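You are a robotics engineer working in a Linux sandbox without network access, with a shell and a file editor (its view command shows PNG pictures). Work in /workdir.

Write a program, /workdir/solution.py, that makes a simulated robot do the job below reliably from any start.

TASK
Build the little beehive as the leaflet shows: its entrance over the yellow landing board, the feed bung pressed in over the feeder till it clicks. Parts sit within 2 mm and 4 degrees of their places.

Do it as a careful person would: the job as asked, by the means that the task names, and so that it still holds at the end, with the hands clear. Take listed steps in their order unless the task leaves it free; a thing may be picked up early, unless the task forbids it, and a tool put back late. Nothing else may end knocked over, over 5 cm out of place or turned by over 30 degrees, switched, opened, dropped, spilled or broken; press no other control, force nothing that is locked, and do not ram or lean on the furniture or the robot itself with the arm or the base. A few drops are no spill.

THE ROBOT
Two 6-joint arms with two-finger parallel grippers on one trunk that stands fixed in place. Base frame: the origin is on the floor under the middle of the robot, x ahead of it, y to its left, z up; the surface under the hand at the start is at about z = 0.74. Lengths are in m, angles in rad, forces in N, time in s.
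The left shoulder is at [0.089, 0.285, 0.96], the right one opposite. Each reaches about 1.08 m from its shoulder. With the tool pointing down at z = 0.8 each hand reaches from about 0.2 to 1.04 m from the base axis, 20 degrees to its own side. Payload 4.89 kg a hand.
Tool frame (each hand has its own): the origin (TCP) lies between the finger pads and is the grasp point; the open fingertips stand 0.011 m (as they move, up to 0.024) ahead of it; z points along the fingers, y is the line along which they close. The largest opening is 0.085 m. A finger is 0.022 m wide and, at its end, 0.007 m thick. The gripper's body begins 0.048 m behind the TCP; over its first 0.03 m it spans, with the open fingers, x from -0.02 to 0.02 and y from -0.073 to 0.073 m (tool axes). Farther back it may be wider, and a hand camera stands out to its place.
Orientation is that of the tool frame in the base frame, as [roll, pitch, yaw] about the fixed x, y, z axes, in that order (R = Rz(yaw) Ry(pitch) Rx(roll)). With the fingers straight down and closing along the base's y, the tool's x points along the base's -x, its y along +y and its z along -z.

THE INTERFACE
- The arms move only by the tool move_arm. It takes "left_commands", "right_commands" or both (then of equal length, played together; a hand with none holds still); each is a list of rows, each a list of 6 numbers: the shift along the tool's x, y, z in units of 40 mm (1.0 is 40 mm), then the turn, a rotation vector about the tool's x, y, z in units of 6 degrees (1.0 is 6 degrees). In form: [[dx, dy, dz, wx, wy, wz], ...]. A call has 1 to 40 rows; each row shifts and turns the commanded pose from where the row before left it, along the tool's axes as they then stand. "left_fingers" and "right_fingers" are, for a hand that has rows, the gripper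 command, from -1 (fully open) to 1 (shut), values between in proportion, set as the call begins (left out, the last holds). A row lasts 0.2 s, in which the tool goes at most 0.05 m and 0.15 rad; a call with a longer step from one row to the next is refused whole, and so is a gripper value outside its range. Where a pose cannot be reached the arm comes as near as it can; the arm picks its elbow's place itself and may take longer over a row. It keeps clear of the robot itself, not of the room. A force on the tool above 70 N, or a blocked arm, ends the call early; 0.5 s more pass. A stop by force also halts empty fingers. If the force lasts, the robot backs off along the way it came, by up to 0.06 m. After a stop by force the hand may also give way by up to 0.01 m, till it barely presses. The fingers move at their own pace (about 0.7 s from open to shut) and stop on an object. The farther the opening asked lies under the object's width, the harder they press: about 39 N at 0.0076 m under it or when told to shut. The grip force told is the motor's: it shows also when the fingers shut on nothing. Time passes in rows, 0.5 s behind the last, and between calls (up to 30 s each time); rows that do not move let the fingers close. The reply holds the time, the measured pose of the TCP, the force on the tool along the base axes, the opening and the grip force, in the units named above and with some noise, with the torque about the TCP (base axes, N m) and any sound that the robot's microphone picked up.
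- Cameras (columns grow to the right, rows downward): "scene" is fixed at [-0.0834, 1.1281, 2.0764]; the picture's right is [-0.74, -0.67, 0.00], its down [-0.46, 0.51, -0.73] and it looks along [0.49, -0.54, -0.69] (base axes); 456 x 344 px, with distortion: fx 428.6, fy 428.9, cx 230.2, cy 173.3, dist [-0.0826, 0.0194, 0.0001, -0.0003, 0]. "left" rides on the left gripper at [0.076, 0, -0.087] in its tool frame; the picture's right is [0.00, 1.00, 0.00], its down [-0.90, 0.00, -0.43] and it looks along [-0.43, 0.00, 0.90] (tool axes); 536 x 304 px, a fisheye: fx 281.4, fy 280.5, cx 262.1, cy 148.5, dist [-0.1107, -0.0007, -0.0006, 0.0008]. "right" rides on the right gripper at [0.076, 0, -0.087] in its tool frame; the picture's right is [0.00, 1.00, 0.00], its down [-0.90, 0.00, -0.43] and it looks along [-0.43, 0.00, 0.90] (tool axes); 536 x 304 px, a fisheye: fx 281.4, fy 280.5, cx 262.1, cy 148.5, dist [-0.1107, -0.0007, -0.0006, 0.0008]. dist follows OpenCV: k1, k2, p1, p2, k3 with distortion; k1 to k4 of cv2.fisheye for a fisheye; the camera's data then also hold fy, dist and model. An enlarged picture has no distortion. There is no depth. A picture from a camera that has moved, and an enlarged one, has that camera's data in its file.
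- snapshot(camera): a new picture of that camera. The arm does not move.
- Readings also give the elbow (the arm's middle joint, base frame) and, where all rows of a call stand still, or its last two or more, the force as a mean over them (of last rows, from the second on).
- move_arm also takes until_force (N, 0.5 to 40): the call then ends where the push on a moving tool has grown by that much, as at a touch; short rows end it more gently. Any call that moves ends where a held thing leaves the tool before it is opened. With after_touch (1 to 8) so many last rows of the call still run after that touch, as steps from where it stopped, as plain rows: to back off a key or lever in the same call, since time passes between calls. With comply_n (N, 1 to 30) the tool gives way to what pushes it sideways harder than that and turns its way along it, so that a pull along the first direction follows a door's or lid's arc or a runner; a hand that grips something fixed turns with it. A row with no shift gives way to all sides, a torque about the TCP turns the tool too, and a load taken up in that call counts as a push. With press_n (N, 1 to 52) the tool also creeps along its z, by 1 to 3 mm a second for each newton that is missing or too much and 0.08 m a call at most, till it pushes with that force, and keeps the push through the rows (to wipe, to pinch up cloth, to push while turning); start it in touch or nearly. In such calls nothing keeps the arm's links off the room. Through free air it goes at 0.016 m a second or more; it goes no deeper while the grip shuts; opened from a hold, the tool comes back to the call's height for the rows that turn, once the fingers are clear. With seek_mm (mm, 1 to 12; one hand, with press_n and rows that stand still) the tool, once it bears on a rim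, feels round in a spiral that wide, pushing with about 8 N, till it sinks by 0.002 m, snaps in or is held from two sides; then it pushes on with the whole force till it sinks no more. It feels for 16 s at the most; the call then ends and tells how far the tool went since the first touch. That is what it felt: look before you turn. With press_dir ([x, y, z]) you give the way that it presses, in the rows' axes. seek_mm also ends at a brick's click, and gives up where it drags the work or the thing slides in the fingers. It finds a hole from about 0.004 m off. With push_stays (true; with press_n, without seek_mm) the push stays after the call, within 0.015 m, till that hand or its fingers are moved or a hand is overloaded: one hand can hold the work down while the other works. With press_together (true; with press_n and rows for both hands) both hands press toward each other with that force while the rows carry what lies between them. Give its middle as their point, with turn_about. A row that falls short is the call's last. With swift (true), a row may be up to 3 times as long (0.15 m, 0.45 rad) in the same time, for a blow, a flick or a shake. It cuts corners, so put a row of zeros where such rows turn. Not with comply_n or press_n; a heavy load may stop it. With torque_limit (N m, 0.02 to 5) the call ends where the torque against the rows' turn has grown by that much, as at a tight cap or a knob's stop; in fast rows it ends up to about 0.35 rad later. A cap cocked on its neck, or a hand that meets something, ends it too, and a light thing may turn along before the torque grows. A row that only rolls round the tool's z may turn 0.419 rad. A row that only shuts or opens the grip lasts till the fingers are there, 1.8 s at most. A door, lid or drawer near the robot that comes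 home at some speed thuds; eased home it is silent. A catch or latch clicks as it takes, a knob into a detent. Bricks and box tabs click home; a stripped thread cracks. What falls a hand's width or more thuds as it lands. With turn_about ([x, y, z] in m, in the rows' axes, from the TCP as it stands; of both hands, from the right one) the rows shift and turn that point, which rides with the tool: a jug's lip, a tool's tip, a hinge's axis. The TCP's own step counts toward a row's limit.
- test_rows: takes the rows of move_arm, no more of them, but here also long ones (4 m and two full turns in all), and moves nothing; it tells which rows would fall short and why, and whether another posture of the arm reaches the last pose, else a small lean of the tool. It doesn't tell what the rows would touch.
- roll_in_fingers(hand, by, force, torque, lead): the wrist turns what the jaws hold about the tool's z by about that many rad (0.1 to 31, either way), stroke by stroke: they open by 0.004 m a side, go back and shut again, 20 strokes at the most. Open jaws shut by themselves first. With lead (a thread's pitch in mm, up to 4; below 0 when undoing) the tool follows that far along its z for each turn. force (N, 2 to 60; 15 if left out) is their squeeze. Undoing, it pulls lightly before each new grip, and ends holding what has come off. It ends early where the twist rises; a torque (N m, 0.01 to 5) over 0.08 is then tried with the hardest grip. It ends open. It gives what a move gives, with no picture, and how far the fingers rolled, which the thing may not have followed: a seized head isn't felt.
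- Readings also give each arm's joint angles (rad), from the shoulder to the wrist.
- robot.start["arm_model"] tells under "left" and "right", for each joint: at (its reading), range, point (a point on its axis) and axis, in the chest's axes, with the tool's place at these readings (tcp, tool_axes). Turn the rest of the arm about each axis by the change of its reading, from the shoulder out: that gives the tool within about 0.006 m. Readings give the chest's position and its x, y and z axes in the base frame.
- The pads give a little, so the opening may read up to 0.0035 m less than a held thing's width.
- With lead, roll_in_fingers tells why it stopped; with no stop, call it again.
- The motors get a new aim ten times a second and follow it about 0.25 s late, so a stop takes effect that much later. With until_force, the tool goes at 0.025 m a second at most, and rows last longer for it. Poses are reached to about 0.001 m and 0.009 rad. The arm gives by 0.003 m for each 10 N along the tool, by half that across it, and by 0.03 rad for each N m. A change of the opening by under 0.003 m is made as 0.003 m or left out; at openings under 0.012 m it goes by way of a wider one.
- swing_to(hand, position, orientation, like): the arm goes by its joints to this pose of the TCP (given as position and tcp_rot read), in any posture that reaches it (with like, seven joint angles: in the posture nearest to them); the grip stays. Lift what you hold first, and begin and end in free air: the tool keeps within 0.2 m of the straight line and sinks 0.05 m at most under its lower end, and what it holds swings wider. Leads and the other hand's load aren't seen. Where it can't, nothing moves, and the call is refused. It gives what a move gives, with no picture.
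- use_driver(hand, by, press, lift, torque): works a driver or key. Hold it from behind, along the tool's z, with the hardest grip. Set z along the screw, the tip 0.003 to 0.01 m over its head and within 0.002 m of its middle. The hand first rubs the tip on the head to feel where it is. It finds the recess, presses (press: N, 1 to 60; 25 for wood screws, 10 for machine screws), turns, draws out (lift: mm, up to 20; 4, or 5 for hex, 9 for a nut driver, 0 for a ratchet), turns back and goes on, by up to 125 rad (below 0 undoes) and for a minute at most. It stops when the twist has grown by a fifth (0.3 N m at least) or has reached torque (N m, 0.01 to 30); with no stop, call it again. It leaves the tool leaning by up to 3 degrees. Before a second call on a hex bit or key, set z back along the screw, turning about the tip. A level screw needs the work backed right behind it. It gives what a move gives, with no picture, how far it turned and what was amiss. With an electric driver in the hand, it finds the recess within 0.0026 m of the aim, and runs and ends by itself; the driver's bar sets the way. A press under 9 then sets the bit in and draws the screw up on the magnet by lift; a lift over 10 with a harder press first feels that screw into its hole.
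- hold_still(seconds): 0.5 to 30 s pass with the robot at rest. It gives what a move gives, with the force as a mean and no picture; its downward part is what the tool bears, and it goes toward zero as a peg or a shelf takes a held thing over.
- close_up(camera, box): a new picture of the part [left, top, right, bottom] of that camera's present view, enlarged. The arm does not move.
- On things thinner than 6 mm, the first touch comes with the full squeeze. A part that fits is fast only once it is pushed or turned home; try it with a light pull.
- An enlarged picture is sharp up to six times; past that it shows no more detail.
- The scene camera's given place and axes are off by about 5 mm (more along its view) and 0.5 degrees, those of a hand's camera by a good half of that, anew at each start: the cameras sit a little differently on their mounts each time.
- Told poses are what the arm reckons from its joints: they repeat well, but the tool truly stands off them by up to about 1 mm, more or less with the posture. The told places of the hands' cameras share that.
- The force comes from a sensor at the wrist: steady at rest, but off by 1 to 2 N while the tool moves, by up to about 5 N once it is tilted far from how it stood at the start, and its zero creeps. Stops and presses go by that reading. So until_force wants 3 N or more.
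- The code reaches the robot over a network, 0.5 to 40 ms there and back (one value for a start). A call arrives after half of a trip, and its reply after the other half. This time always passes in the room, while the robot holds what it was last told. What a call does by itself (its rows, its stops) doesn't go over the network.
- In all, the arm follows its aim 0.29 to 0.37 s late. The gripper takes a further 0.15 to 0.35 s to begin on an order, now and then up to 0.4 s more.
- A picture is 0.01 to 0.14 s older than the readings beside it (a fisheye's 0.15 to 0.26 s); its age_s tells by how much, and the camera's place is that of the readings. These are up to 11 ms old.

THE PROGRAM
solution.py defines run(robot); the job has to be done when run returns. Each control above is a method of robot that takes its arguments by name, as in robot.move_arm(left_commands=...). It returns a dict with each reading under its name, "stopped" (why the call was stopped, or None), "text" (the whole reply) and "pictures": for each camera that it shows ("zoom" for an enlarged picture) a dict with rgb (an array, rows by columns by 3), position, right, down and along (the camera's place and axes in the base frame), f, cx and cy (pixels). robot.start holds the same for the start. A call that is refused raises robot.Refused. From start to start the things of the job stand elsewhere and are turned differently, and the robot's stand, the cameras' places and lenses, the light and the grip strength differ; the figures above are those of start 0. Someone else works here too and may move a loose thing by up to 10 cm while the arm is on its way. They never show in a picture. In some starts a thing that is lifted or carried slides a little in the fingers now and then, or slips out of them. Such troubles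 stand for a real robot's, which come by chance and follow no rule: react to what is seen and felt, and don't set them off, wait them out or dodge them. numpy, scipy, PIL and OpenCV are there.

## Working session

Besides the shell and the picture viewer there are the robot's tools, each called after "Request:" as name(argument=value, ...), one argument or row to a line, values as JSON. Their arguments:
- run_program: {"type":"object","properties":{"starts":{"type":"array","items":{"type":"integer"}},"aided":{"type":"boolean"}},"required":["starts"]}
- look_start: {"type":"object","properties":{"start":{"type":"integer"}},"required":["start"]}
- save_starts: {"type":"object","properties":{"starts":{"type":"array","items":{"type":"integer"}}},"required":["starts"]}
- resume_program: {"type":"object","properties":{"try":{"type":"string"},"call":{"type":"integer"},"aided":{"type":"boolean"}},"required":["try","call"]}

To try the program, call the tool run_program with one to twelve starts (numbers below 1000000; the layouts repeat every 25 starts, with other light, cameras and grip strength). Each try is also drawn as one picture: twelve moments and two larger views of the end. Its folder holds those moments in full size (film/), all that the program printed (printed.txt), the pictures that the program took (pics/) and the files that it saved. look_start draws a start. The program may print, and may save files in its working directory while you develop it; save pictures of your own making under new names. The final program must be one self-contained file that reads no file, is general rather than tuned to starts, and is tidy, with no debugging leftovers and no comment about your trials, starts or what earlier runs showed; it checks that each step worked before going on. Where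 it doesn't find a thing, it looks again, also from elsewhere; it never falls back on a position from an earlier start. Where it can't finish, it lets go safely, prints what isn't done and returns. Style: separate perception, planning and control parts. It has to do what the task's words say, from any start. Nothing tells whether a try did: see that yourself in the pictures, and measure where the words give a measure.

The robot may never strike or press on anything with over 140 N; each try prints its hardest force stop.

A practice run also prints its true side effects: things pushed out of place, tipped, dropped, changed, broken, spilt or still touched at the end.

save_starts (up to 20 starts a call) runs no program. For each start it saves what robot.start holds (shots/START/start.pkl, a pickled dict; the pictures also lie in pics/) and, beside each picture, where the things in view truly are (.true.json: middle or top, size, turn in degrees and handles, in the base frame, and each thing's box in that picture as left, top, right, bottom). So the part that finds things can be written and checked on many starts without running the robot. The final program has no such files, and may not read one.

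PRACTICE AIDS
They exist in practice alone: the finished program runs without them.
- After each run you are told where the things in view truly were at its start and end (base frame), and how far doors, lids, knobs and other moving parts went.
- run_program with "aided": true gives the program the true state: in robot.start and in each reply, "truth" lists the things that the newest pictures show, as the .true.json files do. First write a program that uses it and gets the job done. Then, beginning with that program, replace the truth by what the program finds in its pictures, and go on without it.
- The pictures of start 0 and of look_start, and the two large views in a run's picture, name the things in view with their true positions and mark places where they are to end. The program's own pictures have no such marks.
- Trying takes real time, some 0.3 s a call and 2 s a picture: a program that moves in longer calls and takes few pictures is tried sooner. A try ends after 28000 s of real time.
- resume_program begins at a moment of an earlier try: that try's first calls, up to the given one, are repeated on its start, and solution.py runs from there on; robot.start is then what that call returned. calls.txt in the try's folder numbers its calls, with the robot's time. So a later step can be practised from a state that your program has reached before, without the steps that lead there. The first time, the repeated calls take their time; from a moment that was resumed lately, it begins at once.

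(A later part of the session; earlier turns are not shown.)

```bash
cd /workdir; cat src/51_skills.py
```

```text
# ======================================================================================
# Control: looking, taking and putting
# ======================================================================================

AS_GRIPPED = leeway_of((2, 0.7, 0.1), (0.05, 0.05, 0.3))
GRIPPED_ASIDE = leeway_of((9, 2, 0.1), (0.05, 0.05, 2))
FIRM_IN_HAND = leeway_of((0.5, 0.5, 0.05), (0.8, 0.3, 0.3))
LOOSE_IN_HAND = leeway_of((4, 1, 4), (1, 4, 0.5))
SLID_IN_HAND = leeway_of((14, 1.5, 12), (1.5, 18, 1))
HOVER = 10 * MM
SEARCH_OFFSETS = MM * np.array([(0, 0), (0, 0), (1.3, 0), (-1.3, 0), (0, 1.3), (0, -1.3),
                                (1.6, 1.6), (-1.6, -1.6), (1.6, -1.6), (-1.6, 1.6)])


class Mishap(Exception):
    """Something went wrong that a new look and a new try may mend. `lost` is a thing to look for then."""

    def __init__(self, text, lost=None):
        super().__init__(text)
        self.lost = lost


@dataclasses.dataclass
class Hold:
    """A thing in a hand: its pose in the tool's frame, the opening it gave, and where it came from.
    `bias` leads from the pose that a single picture suggests to the true one."""
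    thing: Thing
    grip: Grip
    in_hand: np.ndarray
    opening: float
    origin: np.ndarray
    bias: np.ndarray = dataclasses.field(default_factory=lambda: np.eye(4))


def survey_stations(number):
    """Poses of both hands from which they see the whole table, some of them turned, as calibrating needs.
    Each number gives somewhat different ones."""
    ahead, aside, lower = np.array([(0, 0, 0), (0.04, 0.05, 0.04), (-0.04, -0.04, 0.03)])[number % 3]
    stations = [{hand: pose([x + ahead, y + aside, 1.08 - lower], rot_y(-tilt * DEG) @ TOOL_DOWN) for hand, y in zip(HANDS, ys)}
                for x, tilt, *ys in ((0.65, 0, 0.44, -0.12), (0.65, 0, 0.14, -0.36), (0.85, 6, 0.14, -0.38), (0.85, 6, 0.44, -0.12))]
    return stations + [{hand: looking_at([0.76 + ahead, SIDE[hand] * 0.25 + aside, 0.8], 0.3, heading * DEG, 15 * DEG)
                        for hand in HANDS} for heading in (85, -85)]


class Skills:
    """Single actions, each of which checks its own outcome and raises Mishap where that is wrong."""

    def __init__(self, arms, scene, planner):
        self.arms, self.scene, self.planner = arms, scene, planner
        self.holds = {}
        self.grips_used = []
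        self.surveys = itertools.count()

    # ---- moving about

    def move(self, hand, *targets, **options):
        """Moves on straight lines and keeps track of what the hand holds."""
        stopped = self.arms.move(hand, *targets, **options)
        hold = self.holds.get(hand)
        if hold:
            hold.thing.pose = self.arms.tool(hand) @ hold.in_hand
            if self.arms.opening(hand) < hold.opening - min(0.6 * hold.opening, 4 * MM):
                del self.holds[hand]
                self.arms.move(hand, shifted(self.arms.aim[hand], 0.03 * UP), width=hold.grip.opening)
                raise Mishap(f"the {hold.thing.kind.name} slipped out of the fingers", hold.thing)
        return stopped

    def travel(self, hand, tool, width=None):
        """Goes to the tool pose on a clear path."""
        hold = self.holds.get(hand)
        opening = max(self.arms.opening(hand), width or 0)
        way = self.planner.route(hand, self.arms.aim[hand], tool, opening, hold and hold.thing, hold and hold.in_hand)
        if way is None:
            if not hold:
                back = 0.03 * (UP + inward(hand, self.arms.aim[hand][:3, 3]))
                self.move(hand, shifted(self.arms.aim[hand], back), step=0.005, until_force=6)
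            raise Mishap(f"there is no clear path for the {hand} hand")
        stopped = self.move(hand, *way, step=0.025 if hold else 0.04, width=width)
        if stopped or distance(self.arms.tool(hand), tool) > 6 * MM:
            raise Mishap(f"the {hand} hand fell short ({stopped})")

    def park(self, hand):
        if distance(self.arms.aim[hand], PARKED[hand]) > 0.01:
            self.travel(hand, PARKED[hand])

    def steered(self, hand, tool):
        """The pose to command so that the tool, which stands a little off its command, gets to this one."""
        return tool @ inverse(self.arms.tool(hand)) @ self.arms.aim[hand]

    # ---- looking

    def look(self, hand, points=None):
        return self.scene.veil([self.arms.picture(hand, points)])

    def survey(self):
        """Pictures of the whole table. Both hands have to be empty and high up."""
        views = []
        for station in survey_stations(next(self.surveys)):
            self.arms.move_both(station, WIDEST)
            views += [self.arms.picture(hand) for hand in HANDS]
        self.arms.move_both(PARKED)
        return views

    def look_over(self, hand, thing, tool, opening):
        """Measures a resting thing from the side and from behind the tool pose."""
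        self.park(other_hand(hand))
        behind, views = self.planner.viewpoint(hand, thing, tool, opening), []
        for station in (self.planner.side_view(hand, thing, behind, opening), behind):
            if station is not None:
                self.travel(hand, station, opening)
                views = self.look(hand) + views
        if not self.scene.update(thing, views, 0 if thing.built else 0.12):
            raise Mishap(f"the {thing.kind.name} is not where it was", thing)

    def look_for(self, thing):
        """Looks closely around where a lost thing last was."""
        hand, stations = self.planner.lookouts(thing)
        if hand:
            self.park(other_hand(hand))
            views = []
            for station in stations:
                self.travel(hand, station, WIDEST)
                views += self.look(hand)
            self.scene.find_fallen(thing, views)

    def fit_held(self, hand, start, views, leeway):
        tool = self.arms.tool(hand)
        pads = apply(tool, [0, 0, fingertip_ahead(self.holds[hand].grip.width) - 6 * MM])
        return fit_pose(self.holds[hand].thing.shape, start, views, leeway, pads, tool[:3, :3])

    def sight_grasped(self, hand):
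        """Measures the thing just gripped, which still stands where it stood. Tells whether it is there."""
        hold, thing = self.holds[hand], self.holds[hand].thing
        views = self.look(hand, apply(thing.pose, thing.shape.corners * 1.2))
        if tilt_of(thing.pose) > 2 * DEG:
            return self.sight_held(hand, views)
        tool = self.arms.tool(hand)
        closing = unit(tool[:3, 1] * [1, 1, 0])
        level = np.c_[np.cross(closing, UP), closing, UP]
        quality, place = plainest(thing.shape, [fit_pose(thing.shape, tool @ hold.in_hand, views, leeway, tool[:3, 3], level)
                                                for leeway in (AS_GRIPPED, GRIPPED_ASIDE)], views)
        dbg_fit('grasped', thing, place, views, quality, tool, hold) #DEBUG
        hold.in_hand, thing.pose = inverse(tool) @ place, place
        hold.bias = hold.in_hand @ inverse(self.fit_held(hand, place, views, LOOSE_IN_HAND)) @ tool
        dbg('    bias', (apply(hold.bias, [0, 0, 0.02]) / MM - [0, 0, 20]).round(1), (rot_vector(hold.bias[:3, :3]) / DEG).round(1)) #DEBUG
        return quality > thing.least_match

    def sight_held(self, hand, views):
        """Measures how the held thing sits in the fingers now. Tells whether it was seen there."""
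        hold, tool = self.holds[hand], self.arms.tool(hand)
        expected = tool @ inverse(hold.bias) @ hold.in_hand
        fits = [self.fit_held(hand, expected, views, leeway) for leeway in (FIRM_IN_HAND, LOOSE_IN_HAND, SLID_IN_HAND)]
        fits[2] = self.fit_held(hand, fits[2], views, LOOSE_IN_HAND)
        quality, place = plainest(hold.thing.shape, fits, views)
        tag = 'held' + ''.join(' %.2f%s' % (match(hold.thing.shape, f, views), '*' * (f is place)) for f in fits) #DEBUG
        place = tool @ hold.bias @ inverse(tool) @ place
        dbg_fit(tag, hold.thing, place, views, quality, tool, hold) #DEBUG
        if quality > POOR_MATCH:
            hold.in_hand, hold.thing.pose = inverse(tool) @ place, place
        return quality > POOR_MATCH

    def inspect(self, hand, thing):
        """Checks that a thing just built in still shows at its seat now that the fingers are off it."""
        views = self.look(hand)
        place = fit_resting(thing.kind, thing.shape, thing.pose, views, STANDING_NEAR)
        quality = match(thing.shape, place, views)
        dbg_fit('inspect', thing, place, views, quality, self.scene.of(HIVE_FLOOR)[0].pose) #DEBUG
        if quality < POOR_MATCH:
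            raise Mishap(f"the {thing.kind.name} doesn't show at its seat", thing)

    # ---- taking and letting go

    def take(self, thing, move):
        """Looks at the thing from close by and takes it."""
        hand, grip, expected = move.hand, move.grip, thing.pose
        self.grips_used.append((thing, hand, grip))
        self.look_over(hand, thing, thing.pose @ grip.tool, grip.opening)
        if distance(thing.pose, expected) > 15 * MM or turn_between(thing.pose, expected) > 12 * DEG:
            raise Mishap(f"the {thing.kind.name} has moved")
        if self.planner.access(hand, thing, thing.pose, grip, grip.opening, 0) == np.inf:
            raise Mishap(f"the {thing.kind.name} needs another grip")
        self.grasp(hand, thing, grip)
        if not self.sight_grasped(hand):
            self.let_go(hand, grip.opening)
            raise Mishap(f"the {thing.kind.name} doesn't sit in the fingers as it should", thing)

    def grasp(self, hand, thing, grip):
        tool = thing.pose @ grip.tool
        self.move(hand, backed(tool, 0.045))
        if self.move(hand, backed(tool, -5 * MM * grip.shallow), step=0.004, until_force=4 if grip.shallow else 6):
            short = (inverse(self.arms.tool(hand)) @ tool)[2, 3]
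            self.move(hand, backed(self.arms.tool(hand), 0.5 * MM if short < 2.5 * MM else 0.06))
            if short >= 2.5 * MM:
                raise Mishap(f"the fingers met something on their way to the {thing.kind.name}")
        opening = self.arms.set_fingers(hand, 0)
        if not max(grip.width - 4.5 * MM, 1.5 * MM) < opening < grip.width + 2.5 * MM:
            self.let_go(hand, grip.opening)
            raise Mishap(f"the fingers missed the {thing.kind.name}")
        slack = inverse(self.arms.tool(hand)) @ tool
        left_by_pads = pose(slack[:3, 3] * [1, 0, 1], rot_y(rot_vector(slack[:3, :3])[1]))
        self.holds[hand] = Hold(thing, grip, left_by_pads @ inverse(grip.tool), opening, thing.pose)
        thing.trail = None

    def let_go(self, hand, width):
        self.holds.pop(hand, None)
        self.arms.set_fingers(hand, max(width, 13 * MM))
        self.move(hand, backed(self.arms.aim[hand], 0.03), step=0.01)
        self.move(hand, backed(self.arms.aim[hand], 0.05))

    def lift(self, hand):
        hold = self.holds[hand]
        if self.move(hand, shifted(self.arms.aim[hand], LIFT_OFF * UP), step=0.004, until_force=15):
            self.lower(hand, hold.origin, 3)
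            self.let_go(hand, hold.grip.opening)
            raise Mishap(f"the {hold.thing.kind.name} is stuck", hold.thing)

    def drag(self, hand, goal):
        hold = self.holds[hand]
        way = (goal - hold.thing.pose)[:3, 3] + 0.7 * MM * UP
        self.move(hand, shifted(self.arms.aim[hand], way), step=0.005, until_force=15)
        self.let_go(hand, hold.grip.opening)
        hold.thing.pose[2, 3] = goal[2, 3]

    def pass_over(self, first, second):
        """Hands the held thing over to the other hand."""
        giver, taker, hold = first.hand, second.hand, self.holds[first.hand]
        thing = hold.thing
        self.grips_used.append((thing, taker, second.grip))
        self.travel(giver, self.tool_for(giver, first.goal))
        self.sight_held(giver, self.look(giver, apply(thing.pose, thing.shape.corners * 1.3)))
        self.travel(taker, backed(thing.pose @ second.grip.tool, 0.07), second.grip.opening)
        views = self.look(taker, apply(thing.pose, thing.shape.corners * 1.3))
        views[0].hidden.append((hand_shape(hold.opening), self.arms.tool(giver)))
        place = fit_pose(thing.shape, thing.pose, views, leeway_of((5, 5, 2), (3, 3, 3)), axes=self.arms.tool(taker)[:3, :3])
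        dbg_fit('taker', thing, place, views, match(thing.shape, place, views)) #DEBUG
        if match(thing.shape, place, views) > POOR_MATCH:
            thing.pose = place
        self.grasp(taker, thing, second.grip)
        self.let_go(giver, first.grip.opening + 8 * MM)
        self.park(giver)

    # ---- putting

    def tool_for(self, hand, place):
        return place @ inverse(self.holds[hand].in_hand)

    def lower(self, hand, goal, force, beyond=5 * MM, step=3 * MM):
        """Lowers the held thing straight down until it bears with that force, or is `beyond` the goal.
        Returns how far over the goal it is then, and whether it bears."""
        thing = self.holds[hand].thing

        def over():
            return (apply(thing.pose, thing.shape.centre) - apply(goal, thing.shape.centre))[2]

        weight = 10 * thing.kind.mass
        bears = self.move(hand, shifted(self.arms.aim[hand], -(over() + beyond) * UP), step=step, until_force=force + weight)
        return over(), bool(bears)

    def sink(self, hand, goal, depth, beyond, seated):
        """Lowers the held thing into an opening `depth` deep, most gently past the rim.
        Returns how far over the goal it stops."""
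        if depth > 12 * MM:
            over, bears = self.lower(hand, goal, 3, 3 * MM - depth, MM)
            if bears:
                return over
        over, bears = self.lower(hand, goal, 5, beyond)
        if bears and seated < over < depth - 4 * MM:
            over, _ = self.lower(hand, goal, 11, beyond)
        return over

    def set_down(self, hand, goal):
        """Stands the held thing on the table and lets go."""
        hold = self.holds[hand]
        self.travel(hand, self.tool_for(hand, shifted(goal, LIFT_OFF * UP)))
        self.sight_held(hand, self.look(hand))
        self.move(hand, self.steered(hand, self.tool_for(hand, shifted(goal, 0.8 * LIFT_OFF * UP))), step=0.01)
        self.lower(hand, goal, 3, 8 * MM)
        self.let_go(hand, hold.grip.opening)
        hold.thing.pose = goal

    def put_back(self, hand):
        """Makes the hand free: what it holds goes back to the rack or onto the table."""
        hold = self.holds[hand]
        self.park(other_hand(hand))
        if hold.thing.kind in (WAX_FRAME, DIVISION_BOARD) and self.put_in_rack(hand):
            return
        move = self.planner.way_down(hand, hold.thing, hold.grip, hold.origin)
        if move is None:
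            raise Mishap(f"there is no place to put the {hold.thing.kind.name} down")
        self.set_down(hand, move.goal)

    def put_in_rack(self, hand):
        """Stands the held thing where it stood in the rack. Tells whether it went in."""
        hold, rack = self.holds[hand], self.scene.of(FRAME_RACK)[0]
        if not stands_in(rack, hold.thing.shape, hold.origin):
            return False
        self.travel(hand, self.tool_for(hand, shifted(hold.origin, 0.03 * UP)))
        for aside in (0, 2, -2, 4, -4):
            self.sight_held(hand, self.look(hand))
            goal = shifted(hold.origin, aside * MM * rack.pose[:3, 0])
            self.line_up(hand, goal, np.array([24, 19]) * MM)
            if self.lower(hand, goal, 5)[0] < 9 * MM:
                self.let_go(hand, hold.grip.opening)
                hold.thing.pose = goal
                return True
            self.move(hand, shifted(self.arms.aim[hand], 12 * MM * UP), step=0.005)
        return False

    def line_up(self, hand, place, heights):
        """Brings the held thing over the place, through these heights, so that its foot is exactly over it."""
        self.move(hand, self.steered(hand, self.tool_for(hand, shifted(place, heights[0] * UP))), step=0.01)
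        for height in heights[1:]:
            off = (shifted(place, height * UP) - self.holds[hand].thing.pose)[:3, 3]
            self.move(hand, shifted(self.arms.aim[hand], off), step=0.004)

    def sight_over_seat(self, hand, step, host, goal):
        """Measures the held thing and its host in one picture, so that the camera's errors cancel."""
        thing = self.holds[hand].thing
        around = [apply(place, thing.shape.corners * 1.2) for place in (thing.pose, goal)]
        views = self.look(hand, np.vstack(around + [apply(host.pose, host.shape.corners * 0.5)]))
        if not self.sight_held(hand, views):
            raise Mishap(f"the {thing.kind.name} doesn't sit in the fingers as it should")
        if not step.covers and not self.scene.update(host, views):
            raise Mishap(f"the {host.kind.name} is not where it was", host)

    def fit_in(self, move, step, host):
        """Brings the held thing over its seat in the host and lowers it in. Returns the seat's pose."""
        hand, depth = move.hand, step.depth * MM
        seat = inverse(host.pose) @ move.goal
        hover = (depth + HOVER) * UP + host.pose[:3, :3] @ np.multiply(step.stand_off, MM)
        seated = depth / 2 if step.clicks else np.clip(depth / 10, 2 * MM, 4 * MM)
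        self.travel(hand, self.tool_for(hand, shifted(move.goal, hover + 8 * MM * UP)))
        for offset in SEARCH_OFFSETS:
            self.move(hand, self.tool_for(hand, shifted(host.pose @ seat, hover)), step=0.01)
            self.sight_over_seat(hand, step, host, host.pose @ seat)
            goal = host.pose @ seat
            self.line_up(hand, shifted(goal, host.pose[:3, :2] @ offset), depth + np.array([7, 4.5, 2.5]) * MM)
            over = self.sink(hand, shifted(goal, move.drop * UP), depth - move.drop, 0 if move.drop else 9 * MM, seated)
            dbg(f'  lowered: over {over / MM:.1f} of {step.depth}, off {((inverse(goal) @ self.holds[hand].thing.pose)[:2, 3] / MM).round(1)} F {self.arms.force(hand)}') #DEBUG
            if -8 * MM < over < seated:
                return goal
            self.move(hand, shifted(self.arms.aim[hand], (depth - over - move.drop + 5 * MM) * UP), step=0.005)
            if over < 0:
                raise Mishap(f"the {step.kind.name} meets nothing at its seat", host)
        raise Mishap(f"the {step.kind.name} doesn't go in", host)

    def press_home(self, hand, thing, force):
        """Presses on the middle of the thing with shut fingers. Returns how far it stands proud of its seat then."""
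        tool = self.planner.press_pose(hand, apply(thing.pose, [0, 0, thing.shape.corners[-1, 2]]))
        if tool is None:
            raise Mishap(f"the {thing.kind.name} is out of reach")
        self.park(other_hand(hand))
        self.travel(hand, shifted(tool, 0.03 * UP), 0)
        self.move(hand, shifted(tool, -0.022 * UP), step=0.002, until_force=force)
        proud = (self.arms.tool(hand) - tool)[2, 3]
        dbg(f'  pressed to {proud / MM:.1f}', self.arms.clicks) #DEBUG
        self.move(hand, shifted(tool, 0.04 * UP))
        return proud
```

```bash
cd /workdir; cat src/60_job.py; cat dev/debug.py
```

```text
# ======================================================================================
# Control: the job
# ======================================================================================

TRIES = 12
EASY_MOVE = 4.0


class Builder:
    """Works through the leaflet. After a mishap it makes the hands free, looks again and plans anew."""

    def __init__(self, robot):
        self.arms, self.scene = Arms(robot), Scene()
        self.planner = Planner(self.scene)
        self.skills = Skills(self.arms, self.scene, self.planner)
        self.placed = {}
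        self.clicks_before = 0

    def build(self):
        """Does the whole job, or as much of it as can be done."""
        jobs = [("finding the parts", self.take_stock), ("placing the floor", self.place_floor)]
        jobs += [(f"fitting the {step.kind.name}", functools.partial(self.do_step, step)) for step in STEPS]
        try:
            while jobs:
                self.persist(jobs[0][1])
                del jobs[0]
        except (Mishap, self.arms.robot.Refused) as trouble:
            print(f"Giving up, as {trouble}. Not done:", ", ".join(name for name, _ in jobs))
        else:
            print("The hive is built.")
        self.withdraw()

    def persist(self, action):
        """Calls the action until it tells that it is done."""
        mishaps = []
        for _ in range(TRIES):
            self.skills.grips_used.clear()
            try:
                self.recover(doubtful=len(mishaps) > 1 and str(mishaps[-1]) == str(mishaps[-2]))
                if action():
                    return
            except Mishap as mishap:
                print("Trying again, as", mishap)
                dbg('MISHAP', mishap, self.arms.state['clock']) #DEBUG
                mishaps.append(mishap)
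                self.planner.failures.update(self.skills.grips_used)
                if mishap.lost:
                    mishap.lost.lose()
        raise mishaps[-1] if mishaps else Mishap("too many moves were needed")

    def recover(self, doubtful):
        """Frees the hands and looks for what is lost: close by first, then, or if the scene is in doubt, everywhere."""
        for hand in list(self.skills.holds):
            self.skills.put_back(hand)
        for thing in self.scene.missing:
            if thing.loose and thing.trail is not None:
                self.skills.look_for(thing)
        if self.scene.things and (doubtful or self.scene.missing):
            for hand in HANDS:
                self.skills.park(hand)
            self.scene.revise(self.skills.survey())
        for thing in self.scene.missing:
            raise Mishap(f"the {thing.kind.name} is not to be seen", thing)

    def withdraw(self):
        """Lets go of what is still held, as gently as can be, and takes the hands out of the way."""
        for hand in HANDS:
            with contextlib.suppress(Mishap, self.arms.robot.Refused):
                if hand in self.skills.holds:
                    self.skills.move(hand, shifted(self.arms.aim[hand], -0.4 * UP), step=0.005, until_force=6)
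                    self.skills.let_go(hand, self.skills.holds[hand].grip.opening)
            with contextlib.suppress(Mishap, self.arms.robot.Refused):
                self.skills.park(hand)

    def take_stock(self):
        if not self.scene.take_stock(self.skills.survey()):
            raise Mishap("the rack with the frames is not to be seen")
        dbg_scene(self) #DEBUG
        return True

    def shift(self, thing, move):
        if move is None:
            raise Mishap(f"there is no way to move the {thing.kind.name}", thing)
        dbg(f'shift {thing.kind.name} {move.hand} to {move.goal[:2, 3].round(3)} cost {move.cost:.1f}') #DEBUG
        self.skills.take(thing, move)
        self.skills.lift(move.hand)
        self.skills.set_down(move.hand, move.goal)

    def pull_nearer(self, thing):
        """Drags a far thing into easy reach. Tells whether there was a way."""
        move = self.planner.drag(thing) if any(not grip.balanced for grip in thing.kind.grips) else None
        if move:
            dbg(f'drag {thing.kind.name} {move.hand} to {move.goal[:2, 3].round(3)} cost {move.cost:.1f}') #DEBUG
            self.skills.take(thing, move)
            self.skills.drag(move.hand, move.goal)
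        return bool(move)

    def place_floor(self):
        """Clears a site that both arms reach and stands the floor there. Each call makes one move."""
        floor, planner = self.scene.of(HIVE_FLOOR)[0], self.planner
        pickups = planner.pickups(floor)
        if (not pickups or pickups[0][0] > 0.75 * EASY_MOVE) and self.pull_nearer(floor):
            return False
        if planner.site is None:
            planner.site = planner.choose_site()
            if planner.site is None:
                raise Mishap("there is no room to build")
            dbg('site', planner.site[:2, 3].round(3), round(yaw_of(planner.site) / DEG)) #DEBUG
        blockers = planner.in_the_way()
        for thing in blockers:
            move = planner.set_aside(thing)
            if move:
                self.shift(thing, move)
                return False
        if blockers:
            planner.immovable, planner.site = planner.immovable + blockers, None
            return False
        if distance(floor.pose, planner.site) > 5 * MM or turn_between(floor.pose, planner.site) > 5 * DEG:
            self.shift(floor, planner.transfer(floor, [planner.site]))
        floor.built = True
        return True

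    def do_step(self, step):
        """Builds the step's part in, or makes one move that this needs. Tells whether the step is done."""
        if step not in self.placed or not self.placed[step][0].built:
            goals = step.goals(self.scene.of(step.host)[0].pose)
            thing = min((thing for thing in self.scene.of(step.kind) if thing.loose),
                        key=lambda thing: (distance(thing.pose, goals[0]) > 0.06, not self.planner.pickups(thing)))
            goal = min(goals, key=lambda goal: turn_between(goal, thing.pose))
            if distance(thing.pose, goal) < 3 * MM and turn_between(thing.pose, goal) < 3 * DEG and thing.kind is WAX_FRAME:
                thing.pose, thing.built, self.placed[step] = goal, True, (thing, None)
                return True
            moves = self.prepare(thing, goals, step)
            if not moves:
                return False
            self.build_in(thing, step, *moves)
        return not step.clicks or self.click_home(*self.placed[step])

    def prepare(self, thing, goals, step):
        """The moves that take the thing and that put it in. None if it had to be moved to a better place first."""
        move = self.planner.transfer(thing, goals, step)
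        if (not move or move.cost > EASY_MOVE) and self.pull_nearer(thing):
            return None
        moves = (move, move) if move else self.planner.hand_over(thing, goals, step)
        if not moves:
            self.shift(thing, self.planner.set_aside(thing, lambda: self.planner.transfer(thing, goals, step))
                       or self.planner.set_aside(thing))
        return moves

    def build_in(self, thing, step, taking, putting):
        host, hand = self.scene.of(step.host)[0], putting.hand
        dbg(f'STEP {thing.kind.name} {hand} tilt {180 - tilt_of(putting.goal @ putting.grip.tool) / DEG:.0f} cost {putting.cost:.1f} t={self.arms.state["clock"]}') #DEBUG
        seat = inverse(host.pose) @ putting.goal
        if step.covers and gap(thing.shape, thing.pose, host.shape, host.pose) > 5 * MM:
            self.skills.look_over(hand, host, putting.goal @ putting.grip.tool, WIDEST)
        self.skills.take(thing, taking)
        self.skills.lift(taking.hand)
        if taking is not putting:
            self.skills.pass_over(taking, putting)
        self.clicks_before = self.arms.clicks
        goal = self.skills.fit_in(dataclasses.replace(putting, goal=host.pose @ seat), step, host)
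        self.skills.let_go(hand, putting.grip.width + LET_GO)
        thing.pose, thing.built = goal, True
        self.placed[step] = thing, hand
        self.skills.inspect(hand, thing)

    def click_home(self, thing, hand):
        """Presses the thing until it has clicked and is down in its seat."""
        for force in (34, 40):
            proud = self.skills.press_home(hand, thing, force)
            if self.arms.clicks > self.clicks_before and abs(proud) < 4 * MM:
                return True
        if abs(proud) > 1.5 * MM:
            raise Mishap(f"the {thing.kind.name} doesn't click home", thing)
        return True


def run(robot):
    robot = dbg_start(robot) #DEBUG
    Builder(robot).build()

# ---- debugging (dev builds only)
import os, pickle, time
_D={'n':0,'t0':time.time(),'robot':None,'truth':[],'seen':{}}
def dbg(*a):
    if _D['robot'] is None: return print(*a,flush=True)
    with open('log.txt','a') as f: print(*a,file=f)
class _Proxy:
    def __init__(s,r): s._r=r; s.start=r.start; s.Refused=r.Refused
    def __getattr__(s,n):
        def call(**k):
            o=getattr(s._r,n)(**k)
            if o.get('truth') and n in ('snapshot','close_up'):
                t=o['truth']; _D['truth']=t['things'] if isinstance(t,dict) and 'things' in t else t
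            if o.get('heard'): dbg('  SOUND',repr(o['heard']),o.get('clock'))
            return o
        return call
def dbg_start(robot):
    _D['robot']=robot; return _Proxy(robot)
def _overlay(view,items):
    im=np.ascontiguousarray(np.clip(view.rgb*(110/view.rgb.mean()),0,255).astype(np.uint8))
    k=2 if im.shape[0]<400 else 1
    im=cv2.resize(im,None,fx=k,fy=k,interpolation=cv2.INTER_CUBIC)
    for shape,place in items:
        p,_=shape.outline(apply(inverse(place),view.eye)); p=apply(place,p); p=p[view.sees(p,skip=shape)]
        for q in (view.project(p)+0.5)*k-0.5: cv2.circle(im,(int(q[0]*16),int(q[1]*16)),12,(0,255,0),-1,cv2.LINE_AA,4)
    return im
_NAMES={'floor':'hive floor','body':'hive body','feeder':'fondant feeder','roof':'hive roof','rack':'frame rack'}
def _true_error(thing,place,R):
    try:
        ts=[t for t in _D['truth'] if t['name']==_NAMES.get(thing.kind.name,thing.kind.name)]
        if not ts: return ''
        c=apply(place,thing.shape.centre); t=min(ts,key=lambda t:np.linalg.norm(t['centre']-c))
        return f" | err{(R.T@(c-t['centre'])/MM).round(1)} yaw {wrap(yaw_of(place)-t['yaw']*DEG,2*np.pi/thing.kind.turns)/DEG:.1f} tilt {t.get('tilt')}"
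    except Exception as e: return repr(e)
def dbg_fit(tag,thing,place,views,quality,tool=None,hold=None):
    if _D['robot'] is None: return
    _D['n']+=1; R=np.eye(3) if tool is None else tool[:3,:3]; c=thing.shape.centre
    d=R.T@(apply(place,c)-apply(thing.pose,c))/MM; r=R.T@rot_vector(place[:3,:3]@thing.pose[:3,:3].T)/DEG
    dbg(f"  #{_D['n']} {tag} {thing.kind.name} q{quality:.2f} d{d.round(1)} r{r.round(1)}"+_true_error(thing,place,R))
    cv2.imwrite(f"f{_D['n']:03d}.jpg",_overlay(views[0],[(thing.shape,place)])[:,:,::-1])
    v=views[0]
    pickle.dump(dict(told=v.told,focal=v.focal,middle=v.middle,model=v.model,dist=v.dist,jpg=cv2.imencode('.png',v.rgb)[1],hand=v.hand,tool=v.tool,opening=v.opening,mount=v.source.mount,tone=v.source.table_tone,truth=_D['truth'],
        tag=tag,hold=hold and dict(bias=hold.bias,width=hold.grip.width,in_hand=hold.in_hand),more=[dict(told=w.told,focal=w.focal,middle=w.middle,model=w.model,dist=w.dist,jpg=cv2.imencode('.png',w.rgb)[1],hand=w.hand,tool=w.tool,opening=w.opening) for w in views[1:]],
        kind=thing.kind.name,before=thing.pose,after=place,hidden=[(s.boxes,s.low,s.high,p) for s,p in v.hidden if s is not thing.shape]),open(f"f{_D['n']:03d}.pkl",'wb'))
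def dbg_call(arms,chunk,options):
    s=arms.state
    with open('moves.txt','a') as f:
        for h in chunk: print(s['clock'],h,len(chunk[h])-1,options,s[h+'_position'],'F',s[h+'_force'],s[h+'_ft_torque'],'w',s[h+'_opening'],s[h+'_grasp_force'],(s['stopped'] or '')[:110],s.get('heard') or '',file=f)
def dbg_scene(b):
    dbg('cams',*[np.r_[c.mount[:3,3]/MM,rot_vector(c.mount[:3,:3])/DEG].round(1) for c in b.arms.cameras.values()],len(b.scene.things),f"wall {b.scene.wall_y:.2f} real {time.time()-_D['t0']:.0f}")
_survey=Skills.survey
def _saving_survey(self):
    vs=_survey(self); _D['s']=_D.get('s',0)+1
    pickle.dump(dict(views=[{k:getattr(v,k) for k in 'focal middle model dist rgb hand tool opening'.split()} for v in vs],
        cams={h:(c.mount,c.table_tone) for h,c in self.arms.cameras.items()},things=[(t.kind.name,t.pose,t.built,t.lost) for t in self.scene.things],table=self.scene.table,site=self.planner.site),open(f"survey{_D['s']}.pkl",'wb'))
    return vs
Skills.survey=_saving_survey
```

```bash
cd /workdir/runs; grep -n -A40 "STEP wax frame" 020_start36/log.txt | cut -c1-170 | tail -90; grep -h "lowered.* of 88" 01[6-9]*/log.txt | cut -c1-100
```

```text
79-  #42 update wax frame q0.39 d[-0.3  0.4  0. ] r[ 0.  -0.   0.6] | err[-0.7  0.1  0.5] yaw 0.2 tilt 0
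80-  #43 grasped wax frame q0.63 d[-0.2  0.7 -0. ] r[0.1 0.  0.3] | err[0.5 0.7 0.5] yaw -0.0 tilt 0
81-    bias [-0.4 -0.   1.1] [ 0.  -0.9 -0. ]
82-DROPPING wax frame
83-MISHAP the wax frame slipped out of the fingers 512.8
84-  fallen wax frame heights [0.    0.008 0.022] [0.15 0.17 0.21 0.31 0.36 0.37]
85-  #44 fallen h14 tilt 25 wax frame q0.37 d[  3.5  24.8 -54.2] r[-24.8   3.7   0.1] | err[ 0.5  1.1 -0.8] yaw 0.1 tilt 27
86:STEP wax frame left tilt 15 cost 2.5 t=531.3
87-  #45 update wax frame q0.48 d[0.6 0.1 2.4] r[ 0.2 -0.4  0. ] | err[1.1 1.2 1.6] yaw -0.0 tilt 27
88-MISHAP the fingers met something on their way to the wax frame 572.8
89:STEP wax frame left tilt 15 cost 2.5 t=572.8
90-  #46 update wax frame q0.47 d[-0.  -0.1 -0.2] r[-0.1 -0.  -0. ] | err[1.1 1.1 1.4] yaw -0.1 tilt 27
91-MISHAP the fingers met something on their way to the wax frame 596.0
92-  group floor q0.28 moved [ 0.4  0.2 -0.1]
93-  group rack q0.16 moved [-0.8  0.2 -0. ]
94:STEP wax frame left tilt 15 cost 2.5 t=629.0
95-MISHAP the right hand fell short (None) 662.0
96:STEP wax frame left tilt 15 cost 2.5 t=662.0
97-  #47 update wax frame q0.39 d[-0.5 -0.5  1.7] r[-2.1  0.2  0.4] | err[-0.   0.8  1.8] yaw 0.1 tilt 27
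98-  #48 held 0.49* 0.50 0.50 wax frame q0.49 d[ 0.2 -1.  -0. ] r[-0.2  0.   0. ] | err[ 1.   0.1 -1.6] yaw -0.1 tilt 27
99-  #49 held 0.32* 0.32 0.32 wax frame q0.32 d[0.1 0.2 0.1] r[-0.1  0.  -0. ] | err[ 1.3  0.3 -1.6] yaw 0.1 tilt 23
100-  #50 taker wax frame q0.28 d[-0.7  1.2 -0.8] r[-0.9  0.2  0.2] | err[-0.3  1.3  1.3] yaw 0.3 tilt 23
101-  #51 held 0.53 0.66* 0.67 wax frame q0.66 d[0.2 0.3 0.6] r[-0.1  0.8  0.1] | err[ 0.7  0.  -1.2] yaw -0.0 tilt 1
102-  #52 update body q0.50 d[-0.4  0.5 -0. ] r[ 0.  -0.  -0.1] | err[ 0.4  0.6 -0.5] yaw 0.1 tilt 0
103-  lowered: over -1.9 of 88, off [-0.5  0.9] F [-1.7 -0.1  0. ]
104-  #53 inspect wax frame q0.24 d[ 0.2 -0.4  0. ] r[ 0.  -0.  -0.5] | err[ 0.7 -0.3 -1. ] yaw -0.5 tilt 0
105:STEP wax frame left tilt 0 cost 2.9 t=761.4
106-  #54 update wax frame q0.37 d[-1.4 -6.4  0. ] r[ 0.  -0.   0.4] | err[-1.   0.   0.6] yaw -0.1 tilt 0
107-  #55 grasped wax frame q0.63 d[-0.1 -0.5 -0. ] r[0.1 0.  0.2] | err[ 0.9 -0.6  0.4] yaw -0.3 tilt 1
108-    bias [-1.7 -0.   1.4] [ 0.  -0.3  0. ]
109-  #56 held 0.55* 0.47 0.61 wax frame q0.55 d[ 0.3  0.  -0.1] r[-0.1 -0.  -0. ] | err[ 0.6 -0.4  0.1] yaw 0.2 tilt 1
110-  #57 update body q0.55 d[ 0.6  0.  -0. ] r[ 0.  0. -0.] | err[-0.   0.6 -0.5] yaw 0.1 tilt 0
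111-DROPPING wax frame
112-MISHAP the wax frame slipped out of the fingers 798.6
113-  fallen wax frame heights [0.    0.05  0.124] [0.14 0.15 0.16 0.16 0.17 0.18]
114-  #58 fallen h49 tilt 9 wax frame q0.18 d[   1.2    2.8 -100.6] r[ 9.2 -0.8  1.7] | err[ 1.1  8.3 -1.6] yaw 1.0 tilt 11
115-  group floor q0.18 moved [-0.4 -1.2  0. ]
116-  group rack q0.27 moved [-0.1  1.1 -0. ]
117-  locate wax frame q0.05 (needs 0.14) [ 0.66  -0.607  0.736]
118-MISHAP the wax frame is not to be seen 868.0
119-  fallen wax frame heights [0.    0.05  0.124] [0.15 0.18 0.18 0.19 0.19 0.29]
120-  #59 fallen h49 tilt 4 wax frame q0.19 d[   0.6   -0.8 -101.3] r[-4.3 -0.6  0.3] | err[ 0.5  3.7 -2.3] yaw -0.5 tilt 10
121:STEP wax frame right tilt 0 cost 1.8 t=907.5
122-  #60 update wax frame q0.17 d[0.5 0.3 0.1] r[-0.  -0.   0.6] | err[ 1.   2.  -2.3] yaw 0.0 tilt 6
123-  #61 held 0.32 0.64* 0.65 wax frame q0.64 d[ 0.5  0.2 -3.5] r[ 0.1  0.6 -0. ] | err[-0.6  5.3 -1.6] yaw 0.1 tilt 12
124-  #62 held 0.52 0.61* 0.59 wax frame q0.61 d[ 0.7 -0.1 -1.4] r[ 0.2  0.9 -0.2] | err[ 0.7  4.8 -2.6] yaw 0.0 tilt 7
125-  #63 update body q0.42 d[1.  0.7 0.4] r[ 0.  -0.   0.3] | err[ 0.6  0.2 -0.1] yaw 0.0 tilt 0
126-  lowered: over 3.6 of 88, off [-0.8 -0.9] F [0.7 0.4 0. ]
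127-  #64 inspect wax frame q0.40 d[-0.8 -3.8  0. ] r[ 0.  -0.   0.2] | err[-0.6 -4.  -0.6] yaw 0.2 tilt 0
128:STEP wax frame left tilt 0 cost 3.4 t=970.1
129-  #65 update wax frame q0.48 d[ 0.3 -0.   0. ] r[-0.  -0.  -0.3] | err[ 0.  -0.2  0.6] yaw -0.5 tilt 0
130-  #66 grasped wax frame q0.70 d[ 0.   1.1 -0. ] r[-0.   0.  -0.2] | err[-0.   0.9  0.4] yaw -0.3 tilt 1
131-    bias [-0.6  0.   1.4] [ 0.  -1.2 -0. ]
132-  #67 held 0.62 0.71* 0.71 wax frame q0.71 d[-0.5  0.1  0.6] r[ 0.  -0.8 -0. ] | err[-0.9  0.4  1.2] yaw 0.1 tilt 1
133-  #68 update body q0.46 d[-0.8  0.1 -0.1] r[-0.  0.  0.] | err[-0.2  0.3 -0.2] yaw 0.0 tilt 0
134-  lowered: over 0.7 of 88, off [-0.4 -0.7] F [0.1 0.5 0.3]
135-  #69 inspect wax frame q0.32 d[ 0.6 -0.7  0. ] r[ 0.  0. -0.] | err[ 0.8 -1.1 -0.7] yaw 0.0 tilt 0
136-STEP crown board left tilt 0 cost 0.7 t=1018.5
137-  #70 update body q0.36 d[-0.2 -0.3 -0.2] r[ 0.  -0.  -0.1] | err[-0.4 -0.  -0.4] yaw -0.0 tilt 0
138-  #71 update crown board q0.39 d[-0.7  1.1 -0.4] r[ 0.  0. -0.] | err[-0.6  0.9 -0.4] yaw 0.2 tilt 0
139-  #72 grasped crown board q0.39 d[-0.  -0.9  0.1] r[-0.1  0.  -0.2] | err[-0.6 -0.9  0.6] yaw 0.4 tilt 0
140-    bias [ 0.2 -0.1 -0.5] [-0.3 -0.2 -0.1]
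141-  #73 held 0.55* 0.54 0.54 crown board q0.55 d[-0.   0.1  0.2] r[-0.2 -0.1 -0. ] | err[ 0.2 -0.2 -0. ] yaw 0.2 tilt 0
142-  lowered: over -0.1 of 4, off [0.1 0.4] F [-0.3  0.1  0.9]
143-  #74 inspect crown board q0.40 d[-0.1  0.2 -0.2] r[0.  0.  0.2] | err[-0.1  0.1 -0.6] yaw 0.2 tilt 0
144-STEP feed bung right tilt 0 cost 1.4 t=1070.5
145-  #75 update feed bung q0.39 d[ 0.1  0.3 -0.2] r[-0.  0. -0.] | err[ 0.3 -0.9 -0.2] yaw -7.0 tilt 0
146-  #76 grasped feed bung q0.34 d[-0.7  1.   0. ] r[-0.1  0.   0. ] | err[-1.  -0.9  1.2] yaw -8.0 tilt 1
147-    bias [-0.3 -0.1  0.2] [ 1.  -1.2 -0. ]
148-DROPPING feed bung
149-  SOUND 'thud' 1097.5
150-MISHAP the feed bung slipped out of the fingers 1102.5
151-  fallen feed bung heights [0] [0.   0.03]
152-  #77 fallen h0 tilt 180 feed bung q0.03 d[119.7 -50.8 -54.6] r[-1.596e+02 -1.000e-01  8.300e+01] | err[1090.7  134.2  735.6] yaw 6.0 tilt 93
153-  group floor q0.34 moved [ 0.1 -0.2 -0. ]
154-  group rack q0.24 moved [-0.2 -0.1 -0.1]
155-  locate feed bung q0.17 (needs 0.14) [ 0.636 -0.515  0.752]
156-MISHAP there is no way to move the feed bung 1158.4
157-  fallen feed bung heights [0] [0.01 0.02 0.03]
158-  #78 fallen h-0 tilt 180 feed bung q0.03 d[92.3 93.   2.7] r[ 67.1 -64.2  69.6] | err[1088.9  132.7  735.5] yaw 6.0 tilt 93
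159-  group floor q0.41 moved [-0.3  0.4 -0. ]
160-  group rack q0.24 moved [-0.2  0.1 -0.2]
161-  locate feed bung q0.18 (needs 0.14) [ 0.637 -0.515  0.754]
162-STEP feed bung left tilt 0 cost 1.5 t=1235.3
163-  #79 update feed bung q0.14 d[-3.8 -9.9 -5.6] r[  0.2 -17.1   3.4] | err[993.7  29.9 730.2] yaw 10.1 tilt 93
164-MISHAP the feed bung has moved 1266.5
165-STEP feed bung left tilt 0 cost 1.6 t=1266.5
166-  #80 update feed bung q0.08 d[ 1.1 -8.6  1.8] r[ 0.2 -2.1  4.6] | err[994.8  21.4 732. ] yaw 14.7 tilt 93
167-MISHAP the feed bung is not where it was 1296.4
168-  fallen feed bung heights [0] [0.   0.02 0.02]
  lowered: over 1.2 of 88, off [0. 0.] F [-2.8  0.   3.4]
  lowered: over 1.1 of 88, off [-0.5 -0.7] F [ 0.7 -0.2 -0.3]
  lowered: over 1.4 of 88, off [0.  0.9] F [-0.6 -0.2  0.3]
  lowered: over 0.1 of 88, off [-0.3 -0.2] F [0.2 0.2 0. ]
  lowered: over 0.8 of 88, off [1.  0.4] F [0.7 0.2 1. ]
  lowered: over 3.0 of 88, off [-0.2  2.4] F [ 0.1 -0.3  0.2]
  lowered: over 0.3 of 88, off [-0.1 -0.5] F [0.9 0.5 0.4]
  lowered: over 0.5 of 88, off [-0.4 -0. ] F [0.2 0.2 1.4]
  lowered: over 0.0 of 88, off [-0.2 -0.4] F [ 0.6 -0.1  0.7]
  lowered: over 0.8 of 88, off [-0.2 -0.2] F [ 0.2 -0.5 -0.2]
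  lowered: over 1.0 of 88, off [0.1 0.2] F [ 0.3 -0.3  1.1]
  lowered: over 0.4 of 88, off [0.3 0.3] F [ 0.  -0.1 -0.6]
  lowered: over 1.4 of 88, off [-0.1 -0.3] F [0.3 0.1 0.3]
  lowered: over 2.1 of 88, off [-1.   0.5] F [0.1 0.5 1.4]
  lowered: over -1.0 of 88, off [ 0.6 -0.1] F [ 0.8 -0.2  0.4]
  lowered: over 0.3 of 88, off [-0.2  0.7] F [-0.8 -1.   0.1]
  lowered: over 1.1 of 88, off [-0.6  0.4] F [-0.9  0.1  1.4]
  lowered: over -0.8 of 88, off [0.5 0.8] F [-2.3 -0.3 -0.3]
  lowered: over 0.8 of 88, off [ 0.3 -0.7] F [ 0.3 -0.3 -0.2]
  lowered: over 1.2 of 88, off [-0.   0.1] F [-0.1 -0.1  0.7]
  lowered: over -0.3 of 88, off [0.5 1.4] F [-1.9 -0.4 -0.1]
  lowered: over 0.7 of 88, off [ 0.1 -0.4] F [ 0.3 -0.5 -0.2]
  lowered: over 1.0 of 88, off [0.2 0.2] F [-0.2 -0.4  1.2]
  lowered: over 0.1 of 88, off [-0.1 -0.8] F [0.  0.  0.2]
  lowered: over 1.4 of 88, off [ 0.1 -0.8] F [0.4 0.5 0.4]
  lowered: over 1.6 of 88, off [ 0.4 -0. ] F [ 1.  -0.1  1.1]
  lowered: over -0.6 of 88, off [-0.1  0. ] F [1.2 0.3 0.9]
  lowered: over 0.9 of 88, off [-0.  -0.1] F [-0.7  0.6 -0.9]
  lowered: over 1.3 of 88, off [-0.6 -0.2] F [ 0.   0.3 -0.1]
  lowered: over 0.4 of 88, off [-0.2 -0.4] F [-0.3  0.  -0.7]
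  lowered: over -2.1 of 88, off [-0.1  0.8] F [-0.1  0.7  0.5]
```

```bash
cd /workdir; cp -r src src_020; cat dev/ed.py; awk 'length>120 && !/#DEBUG/ {print FILENAME": "FNR": "length}' src/*.py | wc -l; awk 'length>120 && !/#DEBUG/ {print FILENAME":"FNR": "$0}' src/*.py
```

```text
def sub(f,a,b):
    f='/workdir/src/'+f
    s=open(f).read(); assert s.count(a)==1,(f,a,s.count(a)); open(f,'w').write(s.replace(a,b))
def between(f,a,b,new):
    """replace from the start of a up to (not including) b"""
    f='/workdir/src/'+f
    s=open(f).read(); assert s.count(a)==1,(f,a,s.count(a)); i=s.index(a); j=s.index(b,i+1) if b else len(s)
    open(f,'w').write(s[:i]+new+s[j:])
48
src/21_parts.py:26: PLUG = Shape(cylinders=[(0, 0, 4.6, 0, 8, "wax"), (0, 0, 6.8, 8, 19, "wood"), (0, 0, 10.8, 19, 35, "orange")], spacing=2)
src/21_parts.py:29:              + [(x - 3, x + 3, -50, 50, 8, 22, "wood") for x in (-104, -89, -61.5, -38.5, -15.5, 7.5, 30.5, 53.5, 80, 96)])
src/21_parts.py:30: BLOCK = Shape([(-24, 24, -50, 50, 0, 24, "wood")], cylinders=[(0, 22, 14.6, 23, 24.1, "black"), (0, -28, 7.5, 23, 24.1, "black")])
src/22_catalogue.py:41:             for grip in pinch((0, side * half_length, height), (1, 0, 0), width, 7, (30, 45, 60), (0, -side, 0), cost=3)]
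src/22_catalogue.py:103:     + [pinch((-3 * side, y, 40.5), Z, 81, tilts=(0, 15), down=(-side, 0, 0), cost=3) for side in (1, -1) for y in (-33, 33)]
src/22_catalogue.py:104:     + [pinch((1.6 * side, y, 28), Y, 6, tilts=(0, 15, 30), down=(-side, 0, 0), cost=4) for side in (1, -1) for y in (-45, 45)]
src/22_catalogue.py:109:                  grips=pinch_round(14, 35.6) + pinch_round(8, 28, Z, 2) + pinch_lying(-2, 28, 12) + pinch_lying(19, 35.6, 12))
src/22_catalogue.py:111:                  grips=pinch_round(22, 21.6) + pinch_round(16, 13.6, Z, 2) + pinch_lying(5, 13.6, 7) + pinch_lying(28, 21.6, 7))
src/30_vision.py:148:         """The weight of each point. The points of one edge err together, so a long edge counts little more than a short one."""
src/30_vision.py:268:         light, dark = (apply(place, MM * np.array([[(11, y, z) for y in (-48, -45.5, 45.5, 48)]])) for z in (-24.4, -28.4))
src/31_search.py:70:         return sum(weight * sample(image, pixels) for image, (pixels, weight) in zip(self._likeness(material), self._plane(level)))
src/31_search.py:130:                 found.append((float(best[i, j]), flat_pose(*self.grid[i + self.pad, j + self.pad], best_yaw[i, j]) @ rest))
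src/32_scene.py:43:         return fit_pose(shape, start, views, leeway_of((7, 7, 5), (12, 5 * spin, 8)), axes=np.c_[hinge, np.cross(UP, hinge), UP])
src/32_scene.py:49:     return fit_pose(shape, start, views, leeway_of((5, 5, 6), (7, 7, 0.01 if kind.turns == ROUND else 5)), axes=start[:3, :3])
src/32_scene.py:64:     return plainest(shape, [fit_resting(kind, shape, start, views, leeway) for leeway in (STANDING_NEAR, STANDING)], views)
src/32_scene.py:87:     return tilt_of(place) < 10 * DEG and gap(RACK, rack.pose, shape, place) < MM and height_over_table(shape, place) < 0.012
src/32_scene.py:123:         return all(gap(shape, place, other.shape, other.pose, 0) > -overlap for other in self.known if other.shape is not shape)
src/32_scene.py:132:         """Up to `count` scores and free poses at which the overlay shows something like the shape, lying like `rest`."""
src/32_scene.py:157:                                      for _, guess in self.guesses(kind, shape, overlay, lying(shape, rest[:3, :3], height), 2)]
src/32_scene.py:201:             standing += [[shape, guess] for _, guess in guesses if all(gap(shape, guess, *other) > -0.01 for other in standing)][:1]
src/32_scene.py:213:         self.things += [Thing(FRAME_RACK, rack)] + [Thing(kind, rack @ pose([x * MM, 0, RACK_BED * MM])) for kind, x in RACK_SLOTS]
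src/32_scene.py:234:         """Checks the things against new pictures of the whole table, and searches for those that aren't where they were."""
src/32_scene.py:245:                 quality, place = refit(thing.kind, thing.shape, thing.pose, clearest(self.veil(views), thing.shape, thing.pose))
src/32_scene.py:272:         cv2.fillConvexPoly(among, cv2.convexHull(((corners - overlay.origin) / overlay.CELL)[:, ::-1].astype(np.int32)), 1)
src/41_planner.py:33:         return min(gap(other.shape, other.pose, shape, place, enough) for other in self.scene.known if other is not without)
src/41_planner.py:66:         options = [(self.price(thing, hand, grip) + self.access(hand, thing, thing.pose, grip, grip.opening, rise), hand, grip)
src/41_planner.py:96:                 least = min(least, self.clearance(load.shape, tool @ in_hand, load), height_over_table(load.shape, tool @ in_hand))
src/41_planner.py:100:             return all(strain(hand, tool) < np.inf and room(tool) >= margin for tool in [a] + glide(hand, a, b, 0.02, 0.1))
src/41_planner.py:107:                     if strain(hand, top) < np.inf and (pull == 0 or min(map(room, glide(hand, tool, top, 0.015))) >= least):
src/41_planner.py:118:             firsts, lasts = ([(cost, tool) for cost, tool in ends if is_clear(tool, tool, margin)] for ends in (firsts, lasts))
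src/41_planner.py:119:             for (_, a), (_, b) in sorted(itertools.product(firsts, lasts), key=lambda pair: pair[0][0] + pair[1][0])[:60]:
src/41_planner.py:162:                 options.append((sum(cost - 25 * eye[2] for cost, eye, _ in three) - 30 * spread, hand, [s[2] for s in three]))
src/41_planner.py:172:             options.append((max(strain(hand, shifted(tool, rise * UP)) for rise in (0, 0.04)) + 10 * tilt + 0.1 * abs(wrap(yaw)), tool))
src/41_planner.py:183:             reach = np.max([np.linalg.norm((apply(place, WORK_POINTS) - arm_base(hand))[:, :2], axis=1) for hand in HANDS], axis=0)
src/41_planner.py:223:                 options.append((2 * distance(place, thing.pose) + (max(0, reach - 0.8) / 0.05) ** 2 + 0.1 * abs(wrap(yaw)), place))
src/41_planner.py:226:                 if (self.scene.on_table(thing.shape, place, 10 * MM) and self.clearance(thing.shape, place, thing, room) > room
src/41_planner.py:242:         back = [origin] if height_over_table(thing.shape, origin) < 2 * MM and self.clearance(thing.shape, origin, thing) > 2 * MM else []
src/41_planner.py:243:         spots = [itertools.islice(self.spots(thing, rest[:3, :3]), 60) for rest in thing.kind.rests + thing.kind.tumbles[::-1]]
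src/41_planner.py:244:         return next(filter(None, (self.put_down(hand, thing, grip, [spot]) for spot in itertools.chain(back, *spots))), None)
src/41_planner.py:280:         placings = [self.put_down(hand, thing, grip, goals, step) for hand in HANDS for grip in thing.kind.grips if grip.balanced]
src/41_planner.py:309:                     cost += strain(hand, tool) / 4 if self.hand_clearance(hand, tool, grip.opening, thing) > 0.02 else np.inf
src/50_arms.py:22:         return pose(self.state[hand + "_position"], Rotation.from_euler("xyz", self.state[hand + "_tcp_rot"]).as_matrix())
src/51_skills.py:39:     stations = [{hand: pose([x + ahead, y + aside, 1.08 - lower], rot_y(-tilt * DEG) @ TOOL_DOWN) for hand, y in zip(HANDS, ys)}
src/51_skills.py:40:                 for x, tilt, *ys in ((0.65, 0, 0.44, -0.12), (0.65, 0, 0.14, -0.36), (0.85, 6, 0.14, -0.38), (0.85, 6, 0.44, -0.12))]
src/51_skills.py:140:         quality, place = plainest(thing.shape, [fit_pose(thing.shape, tool @ hold.in_hand, views, leeway, tool[:3, 3], level)
src/51_skills.py:234:         place = fit_pose(thing.shape, thing.pose, views, leeway_of((5, 5, 2), (3, 3, 3)), axes=self.arms.tool(taker)[:3, :3])
src/51_skills.py:256:         bears = self.move(hand, shifted(self.arms.aim[hand], -(over() + beyond) * UP), step=step, until_force=force + weight)
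src/60_job.py:130:             if distance(thing.pose, goal) < 3 * MM and turn_between(thing.pose, goal) < 3 * DEG and thing.kind is WAX_FRAME:
```

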